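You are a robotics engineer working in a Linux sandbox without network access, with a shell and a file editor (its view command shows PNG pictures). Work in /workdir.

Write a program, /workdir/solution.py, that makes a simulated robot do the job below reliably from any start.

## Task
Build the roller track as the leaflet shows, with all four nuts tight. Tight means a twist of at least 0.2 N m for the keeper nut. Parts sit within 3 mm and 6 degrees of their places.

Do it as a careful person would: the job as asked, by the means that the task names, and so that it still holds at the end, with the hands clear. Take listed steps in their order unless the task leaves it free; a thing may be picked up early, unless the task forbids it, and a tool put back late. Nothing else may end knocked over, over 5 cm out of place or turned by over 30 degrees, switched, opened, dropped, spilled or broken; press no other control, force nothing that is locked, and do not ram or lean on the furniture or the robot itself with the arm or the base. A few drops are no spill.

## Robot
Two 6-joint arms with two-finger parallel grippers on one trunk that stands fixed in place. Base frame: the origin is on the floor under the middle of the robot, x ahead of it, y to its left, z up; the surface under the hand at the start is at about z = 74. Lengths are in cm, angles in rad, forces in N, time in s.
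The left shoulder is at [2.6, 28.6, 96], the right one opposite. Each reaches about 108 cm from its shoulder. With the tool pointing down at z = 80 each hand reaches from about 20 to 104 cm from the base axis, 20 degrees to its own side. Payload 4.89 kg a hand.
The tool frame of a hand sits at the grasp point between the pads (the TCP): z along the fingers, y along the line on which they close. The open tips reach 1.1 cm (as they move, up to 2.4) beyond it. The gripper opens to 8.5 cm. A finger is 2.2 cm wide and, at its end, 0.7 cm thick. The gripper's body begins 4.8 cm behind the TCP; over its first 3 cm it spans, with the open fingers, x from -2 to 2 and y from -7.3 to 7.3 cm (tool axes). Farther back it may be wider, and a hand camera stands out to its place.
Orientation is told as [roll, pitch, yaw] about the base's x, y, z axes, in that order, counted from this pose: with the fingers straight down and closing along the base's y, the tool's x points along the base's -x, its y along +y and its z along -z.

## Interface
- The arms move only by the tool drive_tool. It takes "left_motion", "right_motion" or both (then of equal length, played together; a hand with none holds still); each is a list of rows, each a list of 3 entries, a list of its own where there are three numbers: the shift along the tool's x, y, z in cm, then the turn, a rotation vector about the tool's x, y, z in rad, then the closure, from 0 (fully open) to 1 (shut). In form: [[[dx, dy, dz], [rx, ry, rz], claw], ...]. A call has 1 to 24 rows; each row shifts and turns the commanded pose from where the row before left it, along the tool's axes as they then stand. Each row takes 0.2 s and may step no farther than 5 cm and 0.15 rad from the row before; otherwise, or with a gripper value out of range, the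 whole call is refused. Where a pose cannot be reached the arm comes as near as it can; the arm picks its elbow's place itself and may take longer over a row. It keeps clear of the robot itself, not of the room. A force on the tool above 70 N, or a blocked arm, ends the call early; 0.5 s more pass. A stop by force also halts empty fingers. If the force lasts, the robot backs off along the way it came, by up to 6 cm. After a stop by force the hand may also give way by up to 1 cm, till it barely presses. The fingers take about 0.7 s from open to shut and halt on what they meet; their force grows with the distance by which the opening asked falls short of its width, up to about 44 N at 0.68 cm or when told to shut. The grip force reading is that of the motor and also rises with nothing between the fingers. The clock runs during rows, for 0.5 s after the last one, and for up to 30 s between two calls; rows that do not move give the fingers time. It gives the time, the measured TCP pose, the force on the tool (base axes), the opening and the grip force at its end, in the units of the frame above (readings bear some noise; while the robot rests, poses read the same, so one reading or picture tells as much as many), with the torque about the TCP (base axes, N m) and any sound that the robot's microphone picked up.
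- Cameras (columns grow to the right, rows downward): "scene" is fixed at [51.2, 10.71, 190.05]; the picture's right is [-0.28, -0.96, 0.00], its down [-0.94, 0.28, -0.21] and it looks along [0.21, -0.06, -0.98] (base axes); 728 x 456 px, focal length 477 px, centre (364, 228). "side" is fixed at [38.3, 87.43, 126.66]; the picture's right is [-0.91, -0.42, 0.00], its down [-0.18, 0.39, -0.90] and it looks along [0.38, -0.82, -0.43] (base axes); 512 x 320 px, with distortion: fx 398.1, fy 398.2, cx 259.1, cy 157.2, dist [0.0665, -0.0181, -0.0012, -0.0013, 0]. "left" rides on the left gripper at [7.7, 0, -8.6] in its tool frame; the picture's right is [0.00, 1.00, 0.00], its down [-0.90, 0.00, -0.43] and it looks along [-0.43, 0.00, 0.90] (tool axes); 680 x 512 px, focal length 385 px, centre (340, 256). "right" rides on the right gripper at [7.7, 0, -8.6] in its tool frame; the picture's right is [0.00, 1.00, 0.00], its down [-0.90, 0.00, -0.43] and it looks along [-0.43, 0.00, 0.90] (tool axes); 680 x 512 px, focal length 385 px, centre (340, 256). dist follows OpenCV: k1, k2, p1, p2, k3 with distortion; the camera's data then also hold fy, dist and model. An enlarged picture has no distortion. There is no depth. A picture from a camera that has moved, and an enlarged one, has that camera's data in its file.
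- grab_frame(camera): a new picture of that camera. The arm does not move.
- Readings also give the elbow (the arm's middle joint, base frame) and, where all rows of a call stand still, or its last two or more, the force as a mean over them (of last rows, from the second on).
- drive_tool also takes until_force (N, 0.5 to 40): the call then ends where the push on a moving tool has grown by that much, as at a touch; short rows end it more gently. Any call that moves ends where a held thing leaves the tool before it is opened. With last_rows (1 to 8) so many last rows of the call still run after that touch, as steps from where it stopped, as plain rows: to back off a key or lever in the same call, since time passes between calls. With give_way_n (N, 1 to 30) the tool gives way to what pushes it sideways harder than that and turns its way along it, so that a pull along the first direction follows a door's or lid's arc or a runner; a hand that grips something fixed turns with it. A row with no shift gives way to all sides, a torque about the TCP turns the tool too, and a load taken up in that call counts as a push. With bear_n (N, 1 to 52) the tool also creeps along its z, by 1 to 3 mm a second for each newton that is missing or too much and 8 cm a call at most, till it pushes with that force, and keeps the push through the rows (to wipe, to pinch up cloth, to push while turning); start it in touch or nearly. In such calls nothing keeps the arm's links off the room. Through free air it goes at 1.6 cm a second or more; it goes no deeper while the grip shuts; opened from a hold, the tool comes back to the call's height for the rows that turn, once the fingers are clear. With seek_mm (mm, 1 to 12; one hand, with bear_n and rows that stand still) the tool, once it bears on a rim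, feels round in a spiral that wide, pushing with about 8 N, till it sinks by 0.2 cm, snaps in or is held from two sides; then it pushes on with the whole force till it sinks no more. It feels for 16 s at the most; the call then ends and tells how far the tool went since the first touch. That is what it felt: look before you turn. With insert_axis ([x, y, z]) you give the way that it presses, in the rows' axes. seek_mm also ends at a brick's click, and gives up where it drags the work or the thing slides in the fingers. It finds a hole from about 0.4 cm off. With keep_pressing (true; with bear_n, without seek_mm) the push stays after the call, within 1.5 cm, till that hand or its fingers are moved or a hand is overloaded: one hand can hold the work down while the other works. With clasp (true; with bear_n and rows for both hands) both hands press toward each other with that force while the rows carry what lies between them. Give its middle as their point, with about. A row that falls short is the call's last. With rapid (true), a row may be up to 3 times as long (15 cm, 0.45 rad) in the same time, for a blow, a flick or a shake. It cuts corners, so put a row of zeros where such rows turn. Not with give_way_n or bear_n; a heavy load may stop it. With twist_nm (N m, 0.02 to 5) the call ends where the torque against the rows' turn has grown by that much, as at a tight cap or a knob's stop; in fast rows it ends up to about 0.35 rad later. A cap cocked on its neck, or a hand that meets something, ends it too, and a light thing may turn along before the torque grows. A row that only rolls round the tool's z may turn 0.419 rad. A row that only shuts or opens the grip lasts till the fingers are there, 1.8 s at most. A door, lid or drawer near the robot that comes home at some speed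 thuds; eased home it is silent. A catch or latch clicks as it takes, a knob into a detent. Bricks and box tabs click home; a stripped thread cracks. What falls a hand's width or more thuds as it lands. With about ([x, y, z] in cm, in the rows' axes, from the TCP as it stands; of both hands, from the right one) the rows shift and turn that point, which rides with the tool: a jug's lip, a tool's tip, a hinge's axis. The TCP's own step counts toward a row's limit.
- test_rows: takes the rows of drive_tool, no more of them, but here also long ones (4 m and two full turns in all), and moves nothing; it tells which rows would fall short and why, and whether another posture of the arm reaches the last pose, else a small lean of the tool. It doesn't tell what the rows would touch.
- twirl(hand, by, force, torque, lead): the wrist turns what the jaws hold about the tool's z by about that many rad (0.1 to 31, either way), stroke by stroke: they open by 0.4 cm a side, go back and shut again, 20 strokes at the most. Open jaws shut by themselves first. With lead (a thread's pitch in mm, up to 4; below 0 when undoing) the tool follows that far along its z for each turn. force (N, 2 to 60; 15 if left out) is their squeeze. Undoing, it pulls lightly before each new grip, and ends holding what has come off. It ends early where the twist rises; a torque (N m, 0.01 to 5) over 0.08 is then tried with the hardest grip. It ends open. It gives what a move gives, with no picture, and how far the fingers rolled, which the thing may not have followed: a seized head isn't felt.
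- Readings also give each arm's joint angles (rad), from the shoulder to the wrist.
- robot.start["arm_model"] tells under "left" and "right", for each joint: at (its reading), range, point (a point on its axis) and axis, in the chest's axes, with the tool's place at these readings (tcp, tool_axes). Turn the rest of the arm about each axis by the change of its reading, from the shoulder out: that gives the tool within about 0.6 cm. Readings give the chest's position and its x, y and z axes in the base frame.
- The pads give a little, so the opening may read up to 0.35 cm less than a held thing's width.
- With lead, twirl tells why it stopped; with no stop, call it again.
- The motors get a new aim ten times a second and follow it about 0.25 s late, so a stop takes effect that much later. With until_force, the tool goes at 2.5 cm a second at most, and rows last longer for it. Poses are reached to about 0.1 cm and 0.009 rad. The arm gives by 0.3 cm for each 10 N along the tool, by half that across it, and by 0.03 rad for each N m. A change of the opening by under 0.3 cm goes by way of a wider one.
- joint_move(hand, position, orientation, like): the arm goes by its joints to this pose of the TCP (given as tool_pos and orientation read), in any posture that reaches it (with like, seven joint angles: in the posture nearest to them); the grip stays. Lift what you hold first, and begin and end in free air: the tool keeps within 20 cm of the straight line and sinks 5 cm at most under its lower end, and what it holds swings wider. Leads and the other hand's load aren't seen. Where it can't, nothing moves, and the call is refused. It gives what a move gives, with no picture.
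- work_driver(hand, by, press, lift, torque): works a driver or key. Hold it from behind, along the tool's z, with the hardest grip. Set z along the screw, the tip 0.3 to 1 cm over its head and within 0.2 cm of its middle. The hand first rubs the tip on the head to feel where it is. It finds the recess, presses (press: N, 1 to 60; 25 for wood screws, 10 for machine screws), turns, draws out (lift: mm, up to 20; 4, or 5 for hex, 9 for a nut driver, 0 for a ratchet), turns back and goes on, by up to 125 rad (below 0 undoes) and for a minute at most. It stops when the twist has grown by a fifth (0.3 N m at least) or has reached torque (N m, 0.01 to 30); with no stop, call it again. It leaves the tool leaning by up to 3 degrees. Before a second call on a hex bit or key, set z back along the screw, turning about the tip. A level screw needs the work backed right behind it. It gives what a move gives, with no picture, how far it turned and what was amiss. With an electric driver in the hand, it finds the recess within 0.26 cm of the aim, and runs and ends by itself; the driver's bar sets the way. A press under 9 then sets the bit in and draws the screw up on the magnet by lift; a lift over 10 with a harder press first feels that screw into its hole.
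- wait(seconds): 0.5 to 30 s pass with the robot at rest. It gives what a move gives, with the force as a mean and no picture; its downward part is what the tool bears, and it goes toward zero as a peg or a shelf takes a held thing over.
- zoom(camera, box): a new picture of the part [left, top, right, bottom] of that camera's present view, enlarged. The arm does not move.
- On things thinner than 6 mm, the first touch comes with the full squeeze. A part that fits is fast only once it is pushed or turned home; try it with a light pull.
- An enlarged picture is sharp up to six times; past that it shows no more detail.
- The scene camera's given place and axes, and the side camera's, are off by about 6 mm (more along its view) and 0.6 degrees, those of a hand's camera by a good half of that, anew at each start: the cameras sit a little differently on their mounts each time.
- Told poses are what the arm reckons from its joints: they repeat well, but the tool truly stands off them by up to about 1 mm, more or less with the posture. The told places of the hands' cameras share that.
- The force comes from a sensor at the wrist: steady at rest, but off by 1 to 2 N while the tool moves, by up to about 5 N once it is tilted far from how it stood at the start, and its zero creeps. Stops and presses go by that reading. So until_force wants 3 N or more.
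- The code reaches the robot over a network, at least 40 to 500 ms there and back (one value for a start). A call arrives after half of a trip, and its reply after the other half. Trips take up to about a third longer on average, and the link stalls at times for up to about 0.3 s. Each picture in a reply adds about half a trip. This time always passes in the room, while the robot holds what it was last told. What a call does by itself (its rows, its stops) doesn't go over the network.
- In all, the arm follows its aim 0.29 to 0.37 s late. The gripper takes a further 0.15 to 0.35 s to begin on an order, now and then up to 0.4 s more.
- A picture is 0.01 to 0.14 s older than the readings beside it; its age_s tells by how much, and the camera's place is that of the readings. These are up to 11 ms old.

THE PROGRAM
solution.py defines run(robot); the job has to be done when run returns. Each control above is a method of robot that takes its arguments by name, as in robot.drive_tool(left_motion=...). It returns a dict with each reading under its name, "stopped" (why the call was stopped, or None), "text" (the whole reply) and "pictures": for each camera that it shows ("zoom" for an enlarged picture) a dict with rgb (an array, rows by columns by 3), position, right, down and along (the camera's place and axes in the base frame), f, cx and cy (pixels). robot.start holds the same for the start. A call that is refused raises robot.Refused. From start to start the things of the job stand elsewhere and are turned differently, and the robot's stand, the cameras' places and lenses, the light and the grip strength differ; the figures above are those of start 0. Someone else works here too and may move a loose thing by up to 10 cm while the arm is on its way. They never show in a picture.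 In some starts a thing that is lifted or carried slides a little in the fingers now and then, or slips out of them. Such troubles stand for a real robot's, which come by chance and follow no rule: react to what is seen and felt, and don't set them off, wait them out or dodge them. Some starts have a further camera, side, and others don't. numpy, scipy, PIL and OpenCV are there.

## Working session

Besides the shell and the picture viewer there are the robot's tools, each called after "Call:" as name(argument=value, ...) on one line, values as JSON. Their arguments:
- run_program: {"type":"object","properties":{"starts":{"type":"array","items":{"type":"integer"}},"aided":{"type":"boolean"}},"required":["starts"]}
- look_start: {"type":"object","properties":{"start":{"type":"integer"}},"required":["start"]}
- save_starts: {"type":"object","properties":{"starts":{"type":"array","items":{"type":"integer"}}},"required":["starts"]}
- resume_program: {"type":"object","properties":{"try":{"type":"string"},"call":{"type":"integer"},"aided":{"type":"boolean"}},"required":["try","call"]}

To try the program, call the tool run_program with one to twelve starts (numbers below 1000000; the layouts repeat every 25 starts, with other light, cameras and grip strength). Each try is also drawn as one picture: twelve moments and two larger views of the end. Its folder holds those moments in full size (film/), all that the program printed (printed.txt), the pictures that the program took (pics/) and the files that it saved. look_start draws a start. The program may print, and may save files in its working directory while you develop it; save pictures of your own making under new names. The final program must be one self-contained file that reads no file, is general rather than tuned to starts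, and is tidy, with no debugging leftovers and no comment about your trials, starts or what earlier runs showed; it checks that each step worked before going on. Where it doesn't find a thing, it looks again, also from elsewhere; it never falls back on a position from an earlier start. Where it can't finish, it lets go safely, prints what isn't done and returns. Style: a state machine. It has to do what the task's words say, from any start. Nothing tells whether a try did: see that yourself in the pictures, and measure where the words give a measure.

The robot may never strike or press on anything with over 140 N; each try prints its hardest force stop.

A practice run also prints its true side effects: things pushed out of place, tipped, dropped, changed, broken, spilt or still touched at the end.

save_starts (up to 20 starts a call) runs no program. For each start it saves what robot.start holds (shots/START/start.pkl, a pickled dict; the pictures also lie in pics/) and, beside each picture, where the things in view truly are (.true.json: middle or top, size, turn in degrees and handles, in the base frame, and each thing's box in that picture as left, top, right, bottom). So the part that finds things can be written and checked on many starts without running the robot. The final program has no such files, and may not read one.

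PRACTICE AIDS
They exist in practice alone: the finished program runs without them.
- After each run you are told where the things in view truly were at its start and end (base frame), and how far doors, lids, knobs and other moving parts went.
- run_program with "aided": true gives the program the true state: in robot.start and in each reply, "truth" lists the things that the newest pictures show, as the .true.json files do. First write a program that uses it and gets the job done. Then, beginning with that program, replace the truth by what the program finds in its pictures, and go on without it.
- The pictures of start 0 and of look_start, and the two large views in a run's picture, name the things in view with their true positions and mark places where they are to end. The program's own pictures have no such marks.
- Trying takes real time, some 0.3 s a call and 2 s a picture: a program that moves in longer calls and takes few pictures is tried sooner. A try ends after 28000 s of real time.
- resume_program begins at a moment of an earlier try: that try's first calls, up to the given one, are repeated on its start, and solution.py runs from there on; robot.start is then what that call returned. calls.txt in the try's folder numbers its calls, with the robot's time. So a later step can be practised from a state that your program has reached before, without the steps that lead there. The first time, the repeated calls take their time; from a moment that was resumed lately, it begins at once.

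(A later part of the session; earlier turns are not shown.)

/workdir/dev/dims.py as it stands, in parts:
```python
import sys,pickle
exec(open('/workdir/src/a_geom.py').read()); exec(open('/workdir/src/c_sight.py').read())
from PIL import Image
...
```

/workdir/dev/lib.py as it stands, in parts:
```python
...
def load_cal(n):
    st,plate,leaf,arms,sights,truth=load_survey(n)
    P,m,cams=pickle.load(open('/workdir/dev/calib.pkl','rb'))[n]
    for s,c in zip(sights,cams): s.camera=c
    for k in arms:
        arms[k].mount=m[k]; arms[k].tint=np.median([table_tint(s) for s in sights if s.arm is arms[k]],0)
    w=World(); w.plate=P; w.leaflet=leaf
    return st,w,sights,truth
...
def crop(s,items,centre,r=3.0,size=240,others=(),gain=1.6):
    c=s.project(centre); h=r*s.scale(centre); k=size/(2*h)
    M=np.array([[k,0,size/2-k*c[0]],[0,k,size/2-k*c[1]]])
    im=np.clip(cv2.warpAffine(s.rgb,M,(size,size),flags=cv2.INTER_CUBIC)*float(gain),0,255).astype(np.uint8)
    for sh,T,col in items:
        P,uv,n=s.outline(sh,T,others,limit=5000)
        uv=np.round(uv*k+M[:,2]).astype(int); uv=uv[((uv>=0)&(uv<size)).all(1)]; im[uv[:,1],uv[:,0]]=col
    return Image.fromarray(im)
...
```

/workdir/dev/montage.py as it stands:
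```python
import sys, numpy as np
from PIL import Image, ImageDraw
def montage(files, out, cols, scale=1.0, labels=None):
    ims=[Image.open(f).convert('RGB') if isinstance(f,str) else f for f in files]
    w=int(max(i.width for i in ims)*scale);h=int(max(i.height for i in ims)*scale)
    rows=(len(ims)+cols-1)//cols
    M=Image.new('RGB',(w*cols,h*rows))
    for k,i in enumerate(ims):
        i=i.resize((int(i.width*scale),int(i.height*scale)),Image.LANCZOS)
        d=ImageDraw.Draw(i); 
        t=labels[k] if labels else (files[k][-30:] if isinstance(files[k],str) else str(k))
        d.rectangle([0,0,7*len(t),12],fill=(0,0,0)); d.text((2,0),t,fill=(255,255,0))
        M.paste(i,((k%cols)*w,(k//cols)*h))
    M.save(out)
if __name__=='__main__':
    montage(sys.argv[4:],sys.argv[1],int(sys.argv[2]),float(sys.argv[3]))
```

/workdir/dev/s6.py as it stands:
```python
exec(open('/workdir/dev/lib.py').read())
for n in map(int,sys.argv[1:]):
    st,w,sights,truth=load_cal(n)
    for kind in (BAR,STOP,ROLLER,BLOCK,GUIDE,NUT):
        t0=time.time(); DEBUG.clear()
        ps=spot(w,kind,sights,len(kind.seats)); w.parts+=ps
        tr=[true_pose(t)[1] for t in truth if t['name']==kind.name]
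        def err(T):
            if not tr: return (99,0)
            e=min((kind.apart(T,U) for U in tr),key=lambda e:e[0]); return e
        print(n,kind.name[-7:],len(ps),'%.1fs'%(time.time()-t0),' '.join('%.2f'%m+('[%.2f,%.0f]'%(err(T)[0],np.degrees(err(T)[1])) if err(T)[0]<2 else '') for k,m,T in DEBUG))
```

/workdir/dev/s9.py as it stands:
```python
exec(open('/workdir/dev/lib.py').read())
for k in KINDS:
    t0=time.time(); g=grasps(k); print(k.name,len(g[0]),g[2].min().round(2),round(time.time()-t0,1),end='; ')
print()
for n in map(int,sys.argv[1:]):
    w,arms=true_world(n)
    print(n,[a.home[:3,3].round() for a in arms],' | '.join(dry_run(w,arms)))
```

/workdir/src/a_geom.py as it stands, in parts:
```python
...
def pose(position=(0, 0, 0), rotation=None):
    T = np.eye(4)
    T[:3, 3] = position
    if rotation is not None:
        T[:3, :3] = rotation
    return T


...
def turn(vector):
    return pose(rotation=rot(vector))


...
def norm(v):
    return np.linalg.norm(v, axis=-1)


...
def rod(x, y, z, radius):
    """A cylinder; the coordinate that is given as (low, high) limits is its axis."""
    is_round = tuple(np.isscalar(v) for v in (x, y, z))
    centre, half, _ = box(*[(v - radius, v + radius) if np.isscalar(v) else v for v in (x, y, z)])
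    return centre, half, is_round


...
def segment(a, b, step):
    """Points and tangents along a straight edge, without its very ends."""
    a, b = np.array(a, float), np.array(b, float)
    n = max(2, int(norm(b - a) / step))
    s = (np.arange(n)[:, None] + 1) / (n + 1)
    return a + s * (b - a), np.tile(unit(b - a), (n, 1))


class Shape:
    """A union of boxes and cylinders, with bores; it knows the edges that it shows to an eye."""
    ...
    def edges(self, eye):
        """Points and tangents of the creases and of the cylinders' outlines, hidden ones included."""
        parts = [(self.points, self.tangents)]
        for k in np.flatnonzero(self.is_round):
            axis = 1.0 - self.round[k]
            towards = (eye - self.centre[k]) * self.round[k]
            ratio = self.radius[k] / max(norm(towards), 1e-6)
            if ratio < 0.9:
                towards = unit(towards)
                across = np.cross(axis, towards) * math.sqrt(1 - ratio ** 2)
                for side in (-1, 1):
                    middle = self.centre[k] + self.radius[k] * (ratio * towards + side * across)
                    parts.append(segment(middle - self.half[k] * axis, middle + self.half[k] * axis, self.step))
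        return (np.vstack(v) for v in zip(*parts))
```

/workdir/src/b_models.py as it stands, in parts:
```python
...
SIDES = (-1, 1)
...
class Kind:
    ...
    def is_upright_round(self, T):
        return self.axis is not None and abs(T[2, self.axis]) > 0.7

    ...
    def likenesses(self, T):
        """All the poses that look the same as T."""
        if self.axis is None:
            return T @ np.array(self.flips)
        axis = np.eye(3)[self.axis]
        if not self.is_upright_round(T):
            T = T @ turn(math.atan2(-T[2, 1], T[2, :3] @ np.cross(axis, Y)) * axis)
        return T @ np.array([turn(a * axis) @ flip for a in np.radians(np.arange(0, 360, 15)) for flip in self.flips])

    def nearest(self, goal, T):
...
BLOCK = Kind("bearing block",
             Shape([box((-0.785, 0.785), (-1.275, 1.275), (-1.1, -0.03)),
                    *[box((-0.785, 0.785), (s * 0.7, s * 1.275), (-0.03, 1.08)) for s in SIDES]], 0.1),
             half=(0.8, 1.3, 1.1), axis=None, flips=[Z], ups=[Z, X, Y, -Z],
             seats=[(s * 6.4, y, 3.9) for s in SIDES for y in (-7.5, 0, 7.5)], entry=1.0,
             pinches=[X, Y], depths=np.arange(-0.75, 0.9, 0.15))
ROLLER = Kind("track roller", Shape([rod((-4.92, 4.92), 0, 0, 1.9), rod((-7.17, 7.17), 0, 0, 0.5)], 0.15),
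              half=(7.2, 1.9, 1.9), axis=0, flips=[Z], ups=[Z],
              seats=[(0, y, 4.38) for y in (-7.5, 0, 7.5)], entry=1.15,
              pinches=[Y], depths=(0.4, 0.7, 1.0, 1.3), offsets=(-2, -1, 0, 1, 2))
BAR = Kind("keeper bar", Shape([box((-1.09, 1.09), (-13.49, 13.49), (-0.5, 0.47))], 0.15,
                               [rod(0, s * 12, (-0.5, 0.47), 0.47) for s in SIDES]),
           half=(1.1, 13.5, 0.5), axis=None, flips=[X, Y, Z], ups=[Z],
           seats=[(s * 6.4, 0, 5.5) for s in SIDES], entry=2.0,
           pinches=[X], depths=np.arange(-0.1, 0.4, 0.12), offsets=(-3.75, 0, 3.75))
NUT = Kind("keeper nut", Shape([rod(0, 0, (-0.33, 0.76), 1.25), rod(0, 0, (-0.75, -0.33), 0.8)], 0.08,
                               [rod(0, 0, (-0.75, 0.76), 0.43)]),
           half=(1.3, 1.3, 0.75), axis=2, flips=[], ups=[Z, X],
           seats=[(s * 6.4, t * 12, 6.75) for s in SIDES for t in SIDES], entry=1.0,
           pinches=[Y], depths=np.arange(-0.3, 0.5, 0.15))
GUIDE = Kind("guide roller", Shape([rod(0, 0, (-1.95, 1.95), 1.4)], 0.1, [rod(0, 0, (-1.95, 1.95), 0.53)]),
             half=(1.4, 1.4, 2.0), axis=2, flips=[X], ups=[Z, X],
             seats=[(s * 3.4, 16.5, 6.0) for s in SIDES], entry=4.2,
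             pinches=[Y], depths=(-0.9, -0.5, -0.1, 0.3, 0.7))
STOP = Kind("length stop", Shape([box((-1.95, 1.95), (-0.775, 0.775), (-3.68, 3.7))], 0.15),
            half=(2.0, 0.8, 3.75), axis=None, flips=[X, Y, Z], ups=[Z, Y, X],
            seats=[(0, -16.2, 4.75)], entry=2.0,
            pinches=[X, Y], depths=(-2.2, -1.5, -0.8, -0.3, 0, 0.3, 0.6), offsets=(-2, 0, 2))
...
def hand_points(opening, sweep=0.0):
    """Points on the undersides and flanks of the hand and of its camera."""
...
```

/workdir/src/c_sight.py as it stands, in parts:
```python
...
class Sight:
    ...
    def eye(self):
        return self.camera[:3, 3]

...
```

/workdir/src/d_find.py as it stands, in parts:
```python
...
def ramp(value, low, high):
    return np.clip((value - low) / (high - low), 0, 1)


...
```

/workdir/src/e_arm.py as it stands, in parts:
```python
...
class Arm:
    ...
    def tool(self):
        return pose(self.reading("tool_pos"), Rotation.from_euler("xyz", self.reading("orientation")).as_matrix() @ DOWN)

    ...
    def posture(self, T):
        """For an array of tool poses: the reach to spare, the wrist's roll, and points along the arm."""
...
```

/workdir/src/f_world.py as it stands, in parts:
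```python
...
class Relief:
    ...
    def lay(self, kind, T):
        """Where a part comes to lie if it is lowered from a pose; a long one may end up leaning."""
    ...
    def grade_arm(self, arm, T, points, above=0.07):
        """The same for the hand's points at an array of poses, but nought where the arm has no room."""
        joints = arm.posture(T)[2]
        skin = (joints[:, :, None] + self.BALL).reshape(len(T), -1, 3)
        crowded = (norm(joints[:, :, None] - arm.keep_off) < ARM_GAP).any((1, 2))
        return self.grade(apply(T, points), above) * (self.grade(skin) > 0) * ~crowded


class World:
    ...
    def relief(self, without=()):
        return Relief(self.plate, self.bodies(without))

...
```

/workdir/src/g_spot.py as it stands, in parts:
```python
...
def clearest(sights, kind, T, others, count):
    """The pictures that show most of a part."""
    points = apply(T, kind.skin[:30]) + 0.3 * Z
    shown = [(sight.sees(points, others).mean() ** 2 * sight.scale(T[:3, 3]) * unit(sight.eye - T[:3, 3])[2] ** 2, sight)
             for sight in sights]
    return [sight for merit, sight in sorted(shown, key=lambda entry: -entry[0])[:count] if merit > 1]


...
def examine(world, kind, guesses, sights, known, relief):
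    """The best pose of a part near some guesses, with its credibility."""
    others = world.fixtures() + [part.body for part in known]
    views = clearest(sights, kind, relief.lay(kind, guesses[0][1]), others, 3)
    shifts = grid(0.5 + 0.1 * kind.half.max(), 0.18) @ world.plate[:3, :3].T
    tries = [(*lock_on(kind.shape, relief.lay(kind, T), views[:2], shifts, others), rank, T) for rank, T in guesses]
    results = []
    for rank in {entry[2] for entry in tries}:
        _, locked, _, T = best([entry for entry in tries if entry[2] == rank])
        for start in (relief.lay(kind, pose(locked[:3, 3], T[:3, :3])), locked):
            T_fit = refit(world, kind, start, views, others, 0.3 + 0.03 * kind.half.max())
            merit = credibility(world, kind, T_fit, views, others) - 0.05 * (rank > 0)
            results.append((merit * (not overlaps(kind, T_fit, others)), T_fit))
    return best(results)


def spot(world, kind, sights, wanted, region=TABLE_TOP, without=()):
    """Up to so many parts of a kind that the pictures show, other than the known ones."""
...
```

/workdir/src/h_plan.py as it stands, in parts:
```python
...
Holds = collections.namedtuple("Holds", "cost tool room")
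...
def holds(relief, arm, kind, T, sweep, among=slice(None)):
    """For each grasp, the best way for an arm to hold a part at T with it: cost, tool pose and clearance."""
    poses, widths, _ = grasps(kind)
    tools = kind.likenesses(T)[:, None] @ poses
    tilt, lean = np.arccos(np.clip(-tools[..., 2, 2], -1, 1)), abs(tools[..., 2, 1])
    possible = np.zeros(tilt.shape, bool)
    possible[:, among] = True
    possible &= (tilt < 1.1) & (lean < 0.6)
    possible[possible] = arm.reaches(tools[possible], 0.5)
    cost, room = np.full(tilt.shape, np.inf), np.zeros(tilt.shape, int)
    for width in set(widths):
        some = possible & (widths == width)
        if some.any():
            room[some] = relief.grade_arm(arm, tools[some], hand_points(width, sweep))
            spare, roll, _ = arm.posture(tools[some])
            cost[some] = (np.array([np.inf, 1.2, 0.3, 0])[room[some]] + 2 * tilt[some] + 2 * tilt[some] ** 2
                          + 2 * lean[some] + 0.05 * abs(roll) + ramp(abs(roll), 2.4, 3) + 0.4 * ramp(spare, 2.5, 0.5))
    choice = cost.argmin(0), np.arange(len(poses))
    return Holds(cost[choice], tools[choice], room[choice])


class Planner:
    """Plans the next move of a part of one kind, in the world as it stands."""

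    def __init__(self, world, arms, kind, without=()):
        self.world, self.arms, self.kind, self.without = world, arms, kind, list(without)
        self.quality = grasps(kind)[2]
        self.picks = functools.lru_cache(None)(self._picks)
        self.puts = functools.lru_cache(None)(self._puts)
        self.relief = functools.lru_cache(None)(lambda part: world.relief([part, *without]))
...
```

```bash
cd /workdir; python - <<'EOF'
s=open('src/b_models.py').read()
s=s.replace('''        axis = np.eye(3)[self.axis]
        if not self.is_upright_round(T):
            T = T @ turn(math.atan2(-T[2, 1], T[2, :3] @ np.cross(axis, Y)) * axis)
        return T @ np.array([turn(a * axis) @ flip for a in np.radians(np.arange(0, 360, 15)) for flip in self.flips])
''','''        axis, spins = np.eye(3)[self.axis], np.arange(0, 360, 15)
        if not self.is_upright_round(T):
            T = T @ turn(math.atan2(-T[2, 1], T[2, :3] @ np.cross(axis, Y)) * axis)
            spins = np.r_[-30:31:6, 150:211:6]
        return T @ np.array([turn(a * axis) @ flip for a in np.radians(spins) for flip in self.flips])
''').replace('"""All the poses that look the same as T."""','"""Poses that look the same as T; a round part that lies keeps its y axis about level."""')
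s=s.replace("depths=(0.4, 0.7, 1.0, 1.3), offsets=(-2, -1, 0, 1, 2))","depths=(0.25, 0.5, 0.8, 1.2), offsets=range(-4, 5))")
open('src/b_models.py','w').write(s)
EOF
cat > dev/s10.py <<'EOF'
exec(open('/workdir/dev/lib.py').read())
ims=[]
_ex=examine
def examine(world,kind,guesses,sights,known,relief):
    m,T=_ex(world,kind,guesses,sights,known,relief)
    if m>0.3:
        print(round(m,2),T[:3,3],T[:3,0])
        for s in clearest(sights,ROLLER,T,[],3): ims.append(crop(s,[(ROLLER.shape,T,(255,0,0))],T[:3,3],8,size=330,gain=1.1))
    return m,T
for n in (3,11):
    st,w,sights,truth=load_cal(n)
    print([(t['centre'],t['yaw'],t['tilt']) for t in truth if 'track' in t['name']])
    ps=spot(w,ROLLER,sights,3)
montage(ims,'/workdir/dev/m1.png',6,1.0)
EOF
python dev/s10.py; python dev/s9.py 9 12 | tr '|' '\n' | grep -E "trro|NO"
```

```text
[([95.0, 24.2, 75.9], -51.0, 56), ([78.1, 32.9, 76.3], -88.0, 12), ([70.5, 49.1, 75.9], -162.0, 0)]
0.69 [94.988 24.286 75.828] [ 0.776  0.631 -0.   ]
0.81 [78.086 32.922 76.194] [0.993 0.044 0.111]
0.45 [70.994 49.461 75.858] [-0.309  0.951  0.   ]
0.33 [103.261  -5.985  77.435] [-0.023  0.998  0.064]
0.38 [103.463  -9.332  77.015] [ 0.028  0.999 -0.031]
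[([70.5, 45.2, 75.9], -43.0, 0), ([86.5, 13.5, 76.9], 19.0, 1), ([94.4, 46.9, 75.9], -71.0, 0)]
0.71 [70.491 45.189 75.833] [ 0.678  0.735 -0.   ]
0.74 [94.416 47.047 75.833] [0.943 0.331 0.   ]
0.77 [86.566 13.527 76.782] [-0.339  0.941  0.015]
 trro>0l c2.3 w3.8 t8/8 r3 9s 
 trro>1l c1.5 w3.8 t0/0 r3 5s 
 trro>2l c4.8 w3.8 t25/8 r2 2s 
 trro>0r c1.5 w3.8 t7/0 r3 11s 
 trro>1l c1.5 w3.8 t0/0 r3 7s 
 trro>Nonel c2.6 w3.8 t1/0 r2 5s 
 trro>2l c1.5 w3.8 t0/0 r3 4s 
```

View /workdir/dev/m1.png

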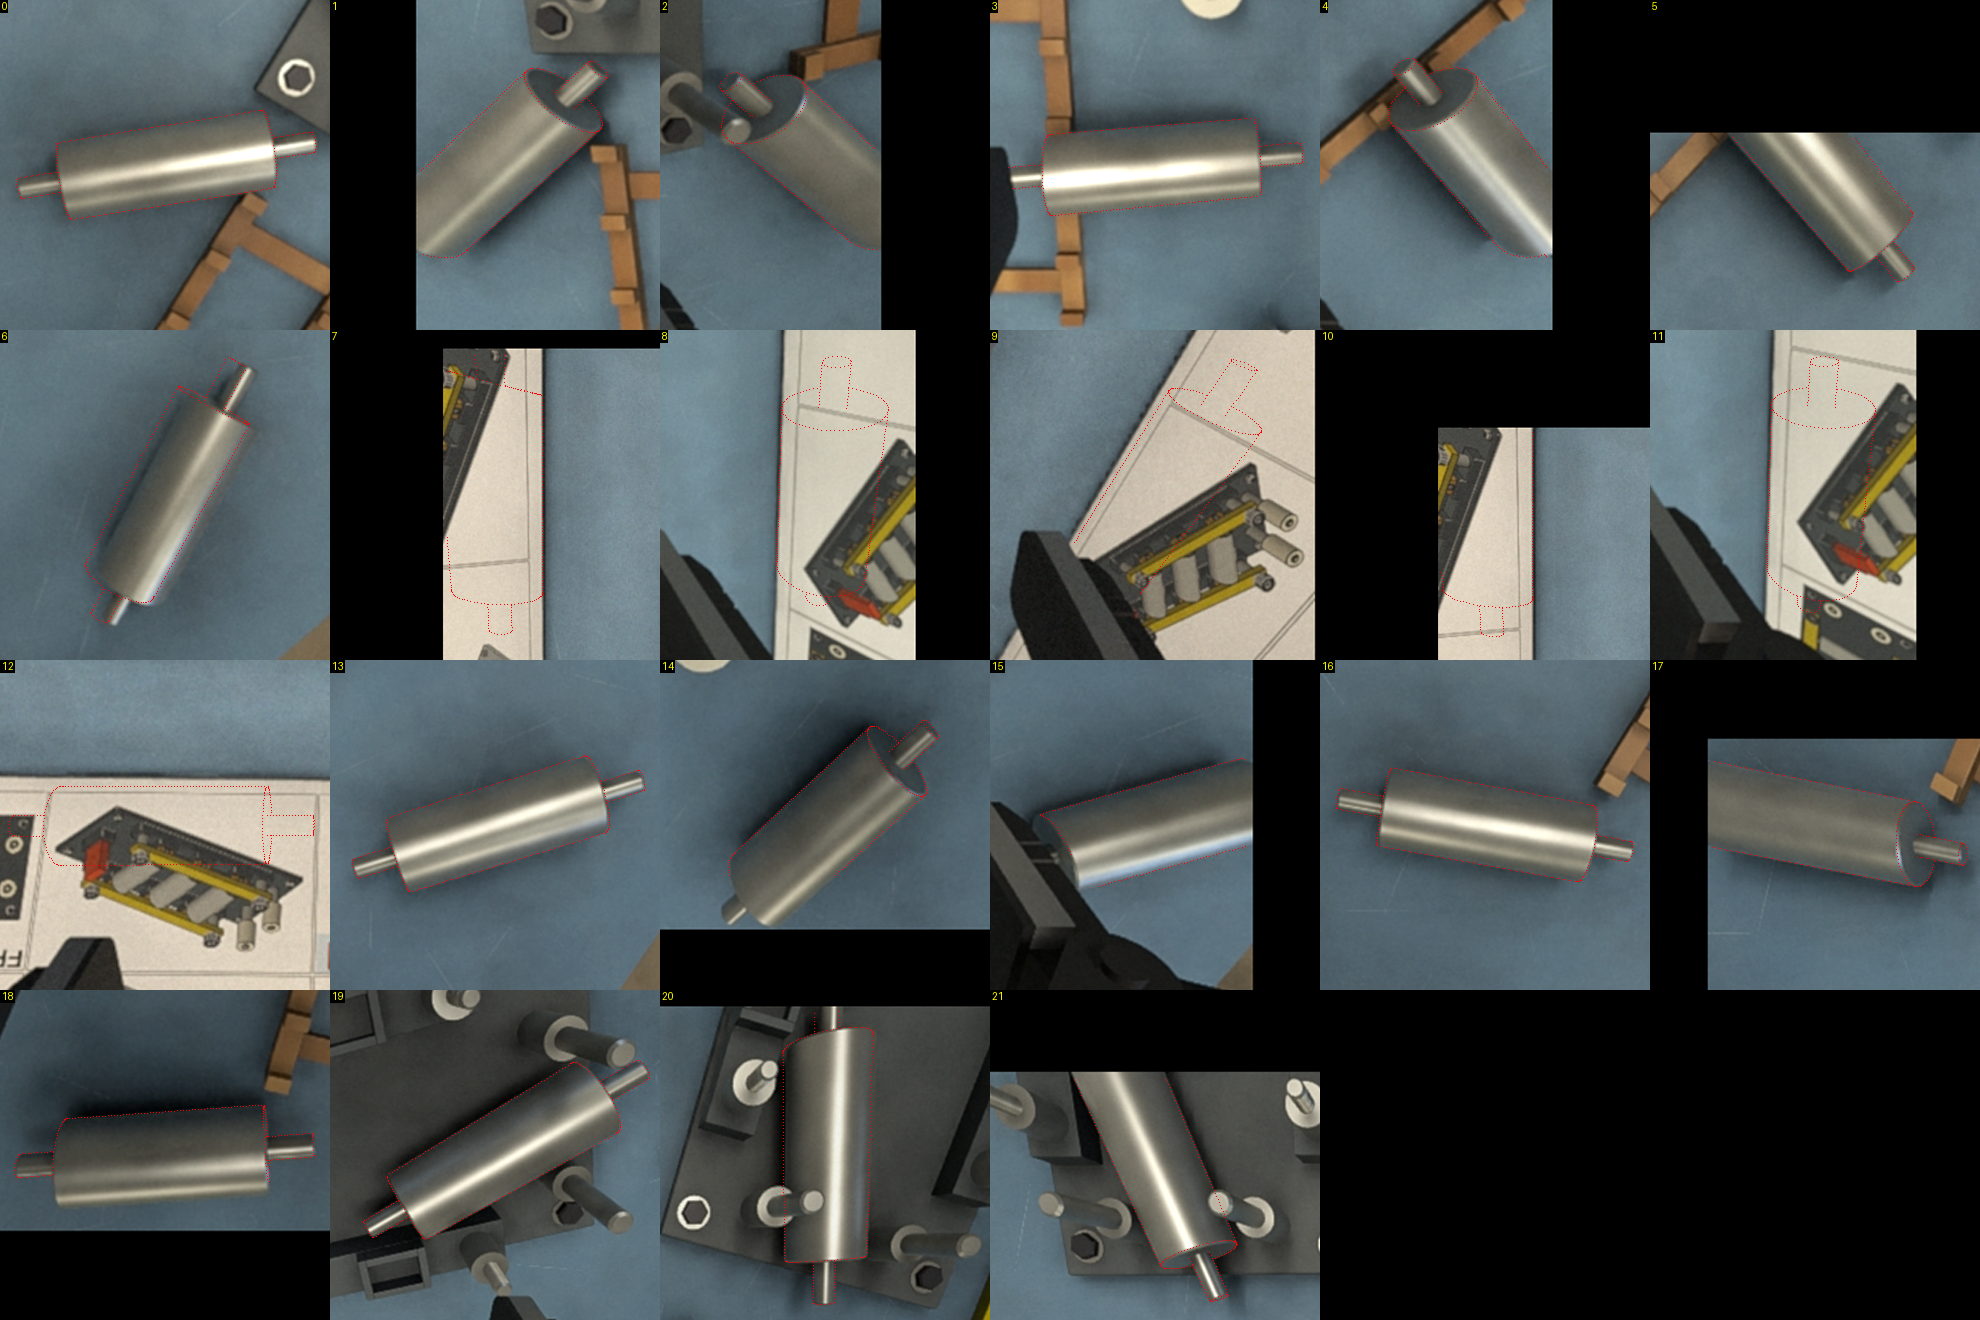

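```bash
cd /workdir; python - <<'EOF'
s=open('src/b_models.py').read()
s=s.replace('''Shape([rod((-4.92, 4.92), 0, 0, 1.9), rod((-7.17, 7.17), 0, 0, 0.5)], 0.15),''','''
              Shape([rod((-4.92, 4.92), 0, 0, 1.9), *[rod((s * 4.9, s * 7.17), 0, 0, 0.5) for s in SIDES]], 0.12),''').replace('"track roller", \n','"track roller",\n')
open('src/b_models.py','w').write(s)
s=open('src/a_geom.py').read()
s=s.replace("parts.append(segment(middle - self.half[k] * axis, middle + self.half[k] * axis, self.step))","half = self.half[k] * axis\n                    parts.append(segment(middle - half, middle + half, max(self.step, norm(half) / 12)))")
open('src/a_geom.py','w').write(s)
s=open('src/h_plan.py').read()
a=s.index('    cost, room = np.full'); b=s.index('class Planner')
s=s[:a]+'''    spare, roll, _ = arm.posture(tools[possible])
    strain = np.where(possible, 2 * tilt + 2 * tilt ** 2 + 2 * lean, np.inf)
    strain[possible] += 0.05 * abs(roll) + ramp(abs(roll), 2.4, 3) + 0.4 * ramp(spare, 2.5, 0.5)
    every = np.arange(len(poses))
    found = Holds(np.full(len(poses), np.inf), tools[0].copy(), np.zeros(len(poses), int))
    for choice, width in itertools.product(strain.argsort(0), set(widths)):
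        k = every[(strain[choice, every] < found.cost) & (widths == width)]
        if len(k):
            room = relief.grade_arm(arm, tools[choice[k], k], hand_points(width, sweep))
            cost = strain[choice[k], k] + np.array([np.inf, 1.2, 0.3, 0])[room]
            better = cost < found.cost[k]
            k = k[better]
            found.cost[k], found.tool[k], found.room[k] = cost[better], tools[choice[k], k], room[better]
    return found


'''+s[b:]
open('src/h_plan.py','w').write(s)
s=open('src/g_spot.py').read()
s=s.replace('''        for start in (relief.lay(kind, pose(locked[:3, 3], T[:3, :3])), locked):
''','''        starts = [relief.lay(kind, pose(locked[:3, 3], T[:3, :3])), locked]
        if rank == guesses[0][0]:
            starts.append(relief.lay(kind, guesses[0][1]))
        for start in starts:
''')
open('src/g_spot.py','w').write(s)
s=open('dev/s6.py').read()
s=s.replace("for n in map","DEBUG=[]\n_ex=examine\ndef examine(world,kind,*a):\n    r=_ex(world,kind,*a); DEBUG.append((kind,*r)); return r\nfor n in map",1).replace("(BAR,STOP,ROLLER,BLOCK,GUIDE,NUT)","(ROLLER,GUIDE)")
open('dev/s6.py','w').write(s)
EOF
python dev/s6.py 1 2 3 5 6 > dev/o1.txt & python dev/s6.py 7 9 10 11 12 13 > dev/o2.txt; wait; cat dev/o1.txt dev/o2.txt; rm dev/parts3.pkl; python dev/s9.py 9 12 | tr '|' '\n' | grep -E "trro|NO"
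```

```text
1  roller 3 3.3s 0.76[0.09,0] 0.68[0.11,0] 0.69[0.13,0]
1  roller 2 2.4s 0.94[0.03,0] 0.93[0.07,0]
2  roller 3 6.9s 0.58[0.07,0] 0.64[0.46,89] 0.74[0.04,0] 0.00 0.28 0.11 0.11 0.12 0.18 0.32 0.11 0.14
2  roller 2 2.8s 0.95[0.10,0] 0.90[0.08,0]
3  roller 3 7.1s 0.63[0.10,0] 0.77[0.10,6] 0.60[0.12,0] 0.00 0.19 0.18 0.18 0.20 0.28 0.20 0.00 0.27
3  roller 2 2.4s 0.88[0.13,0] 0.90[0.12,0]
5  roller 3 6.8s 0.53[0.09,1] 0.81[0.09,4] 0.76[0.07,1] 0.00 0.19 0.28 0.31 0.27 0.22 0.24 0.22 0.35
5  roller 2 2.2s 0.83[0.06,0] 0.97[0.07,0]
6  roller 3 4.9s 0.69[0.08,0] 0.76[0.09,0] 0.61[0.10,0] 0.00 0.18 0.27 0.28 0.07 0.21 0.12 0.12 0.00
6  roller 2 2.2s 0.94[0.07,0] 0.95[0.05,0]
7  roller 3 2.8s 0.68[0.12,0] 0.68[0.06,1] 0.79[0.08,4]
7  roller 2 1.9s 0.93[0.08,0] 0.95[0.13,0]
9  roller 3 6.1s 0.77[0.11,0] 0.76[0.07,1] 0.67[0.11,0] 0.14 0.45 0.11 0.13 0.13 0.11 0.18 0.00 0.00
9  roller 2 2.4s 0.89[0.06,0] 0.97[0.04,0]
10  roller 3 4.9s 0.59[0.11,0] 0.76[0.10,1] 0.79[0.13,0] 0.00 0.25 0.19 0.17 0.19 0.44 0.46 0.21 0.18
10  roller 2 2.7s 0.97[0.10,0] 0.99[0.12,0]
11  roller 3 4.4s 0.65[0.06,0] 0.70[0.16,0] 0.74[0.24,0] 0.00 0.00 0.51 0.17 0.10 0.10 0.10 0.10 0.10
11  roller 2 1.9s 0.97[0.10,0] 0.95[0.07,0]
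12  roller 3 3.0s 0.74[0.08,0] 0.77[0.03,7] 0.12 0.73[0.11,1]
12  roller 2 2.0s 0.92[0.05,0] 0.89[0.05,0]
13  roller 3 2.1s 0.78[0.08,0] 0.83[0.09,0] 0.75[0.08,1]
13  roller 2 2.1s 0.98[0.07,0] 0.00 0.05 0.97[0.08,0]
 trro>0l c2.3 w3.8 t8/8 r3 2s 
 trro>1l c1.5 w3.8 t0/0 r3 1s 
 trro>2l c4.8 w3.8 t25/8 r2 1s 
 trro>0r c1.5 w3.8 t7/0 r3 4s 
 trro>1l c1.5 w3.8 t0/0 r3 3s 
 trro>Nonel c2.6 w3.8 t1/0 r2 4s 
 trro>2l c1.5 w3.8 t0/0 r3 1s 
```

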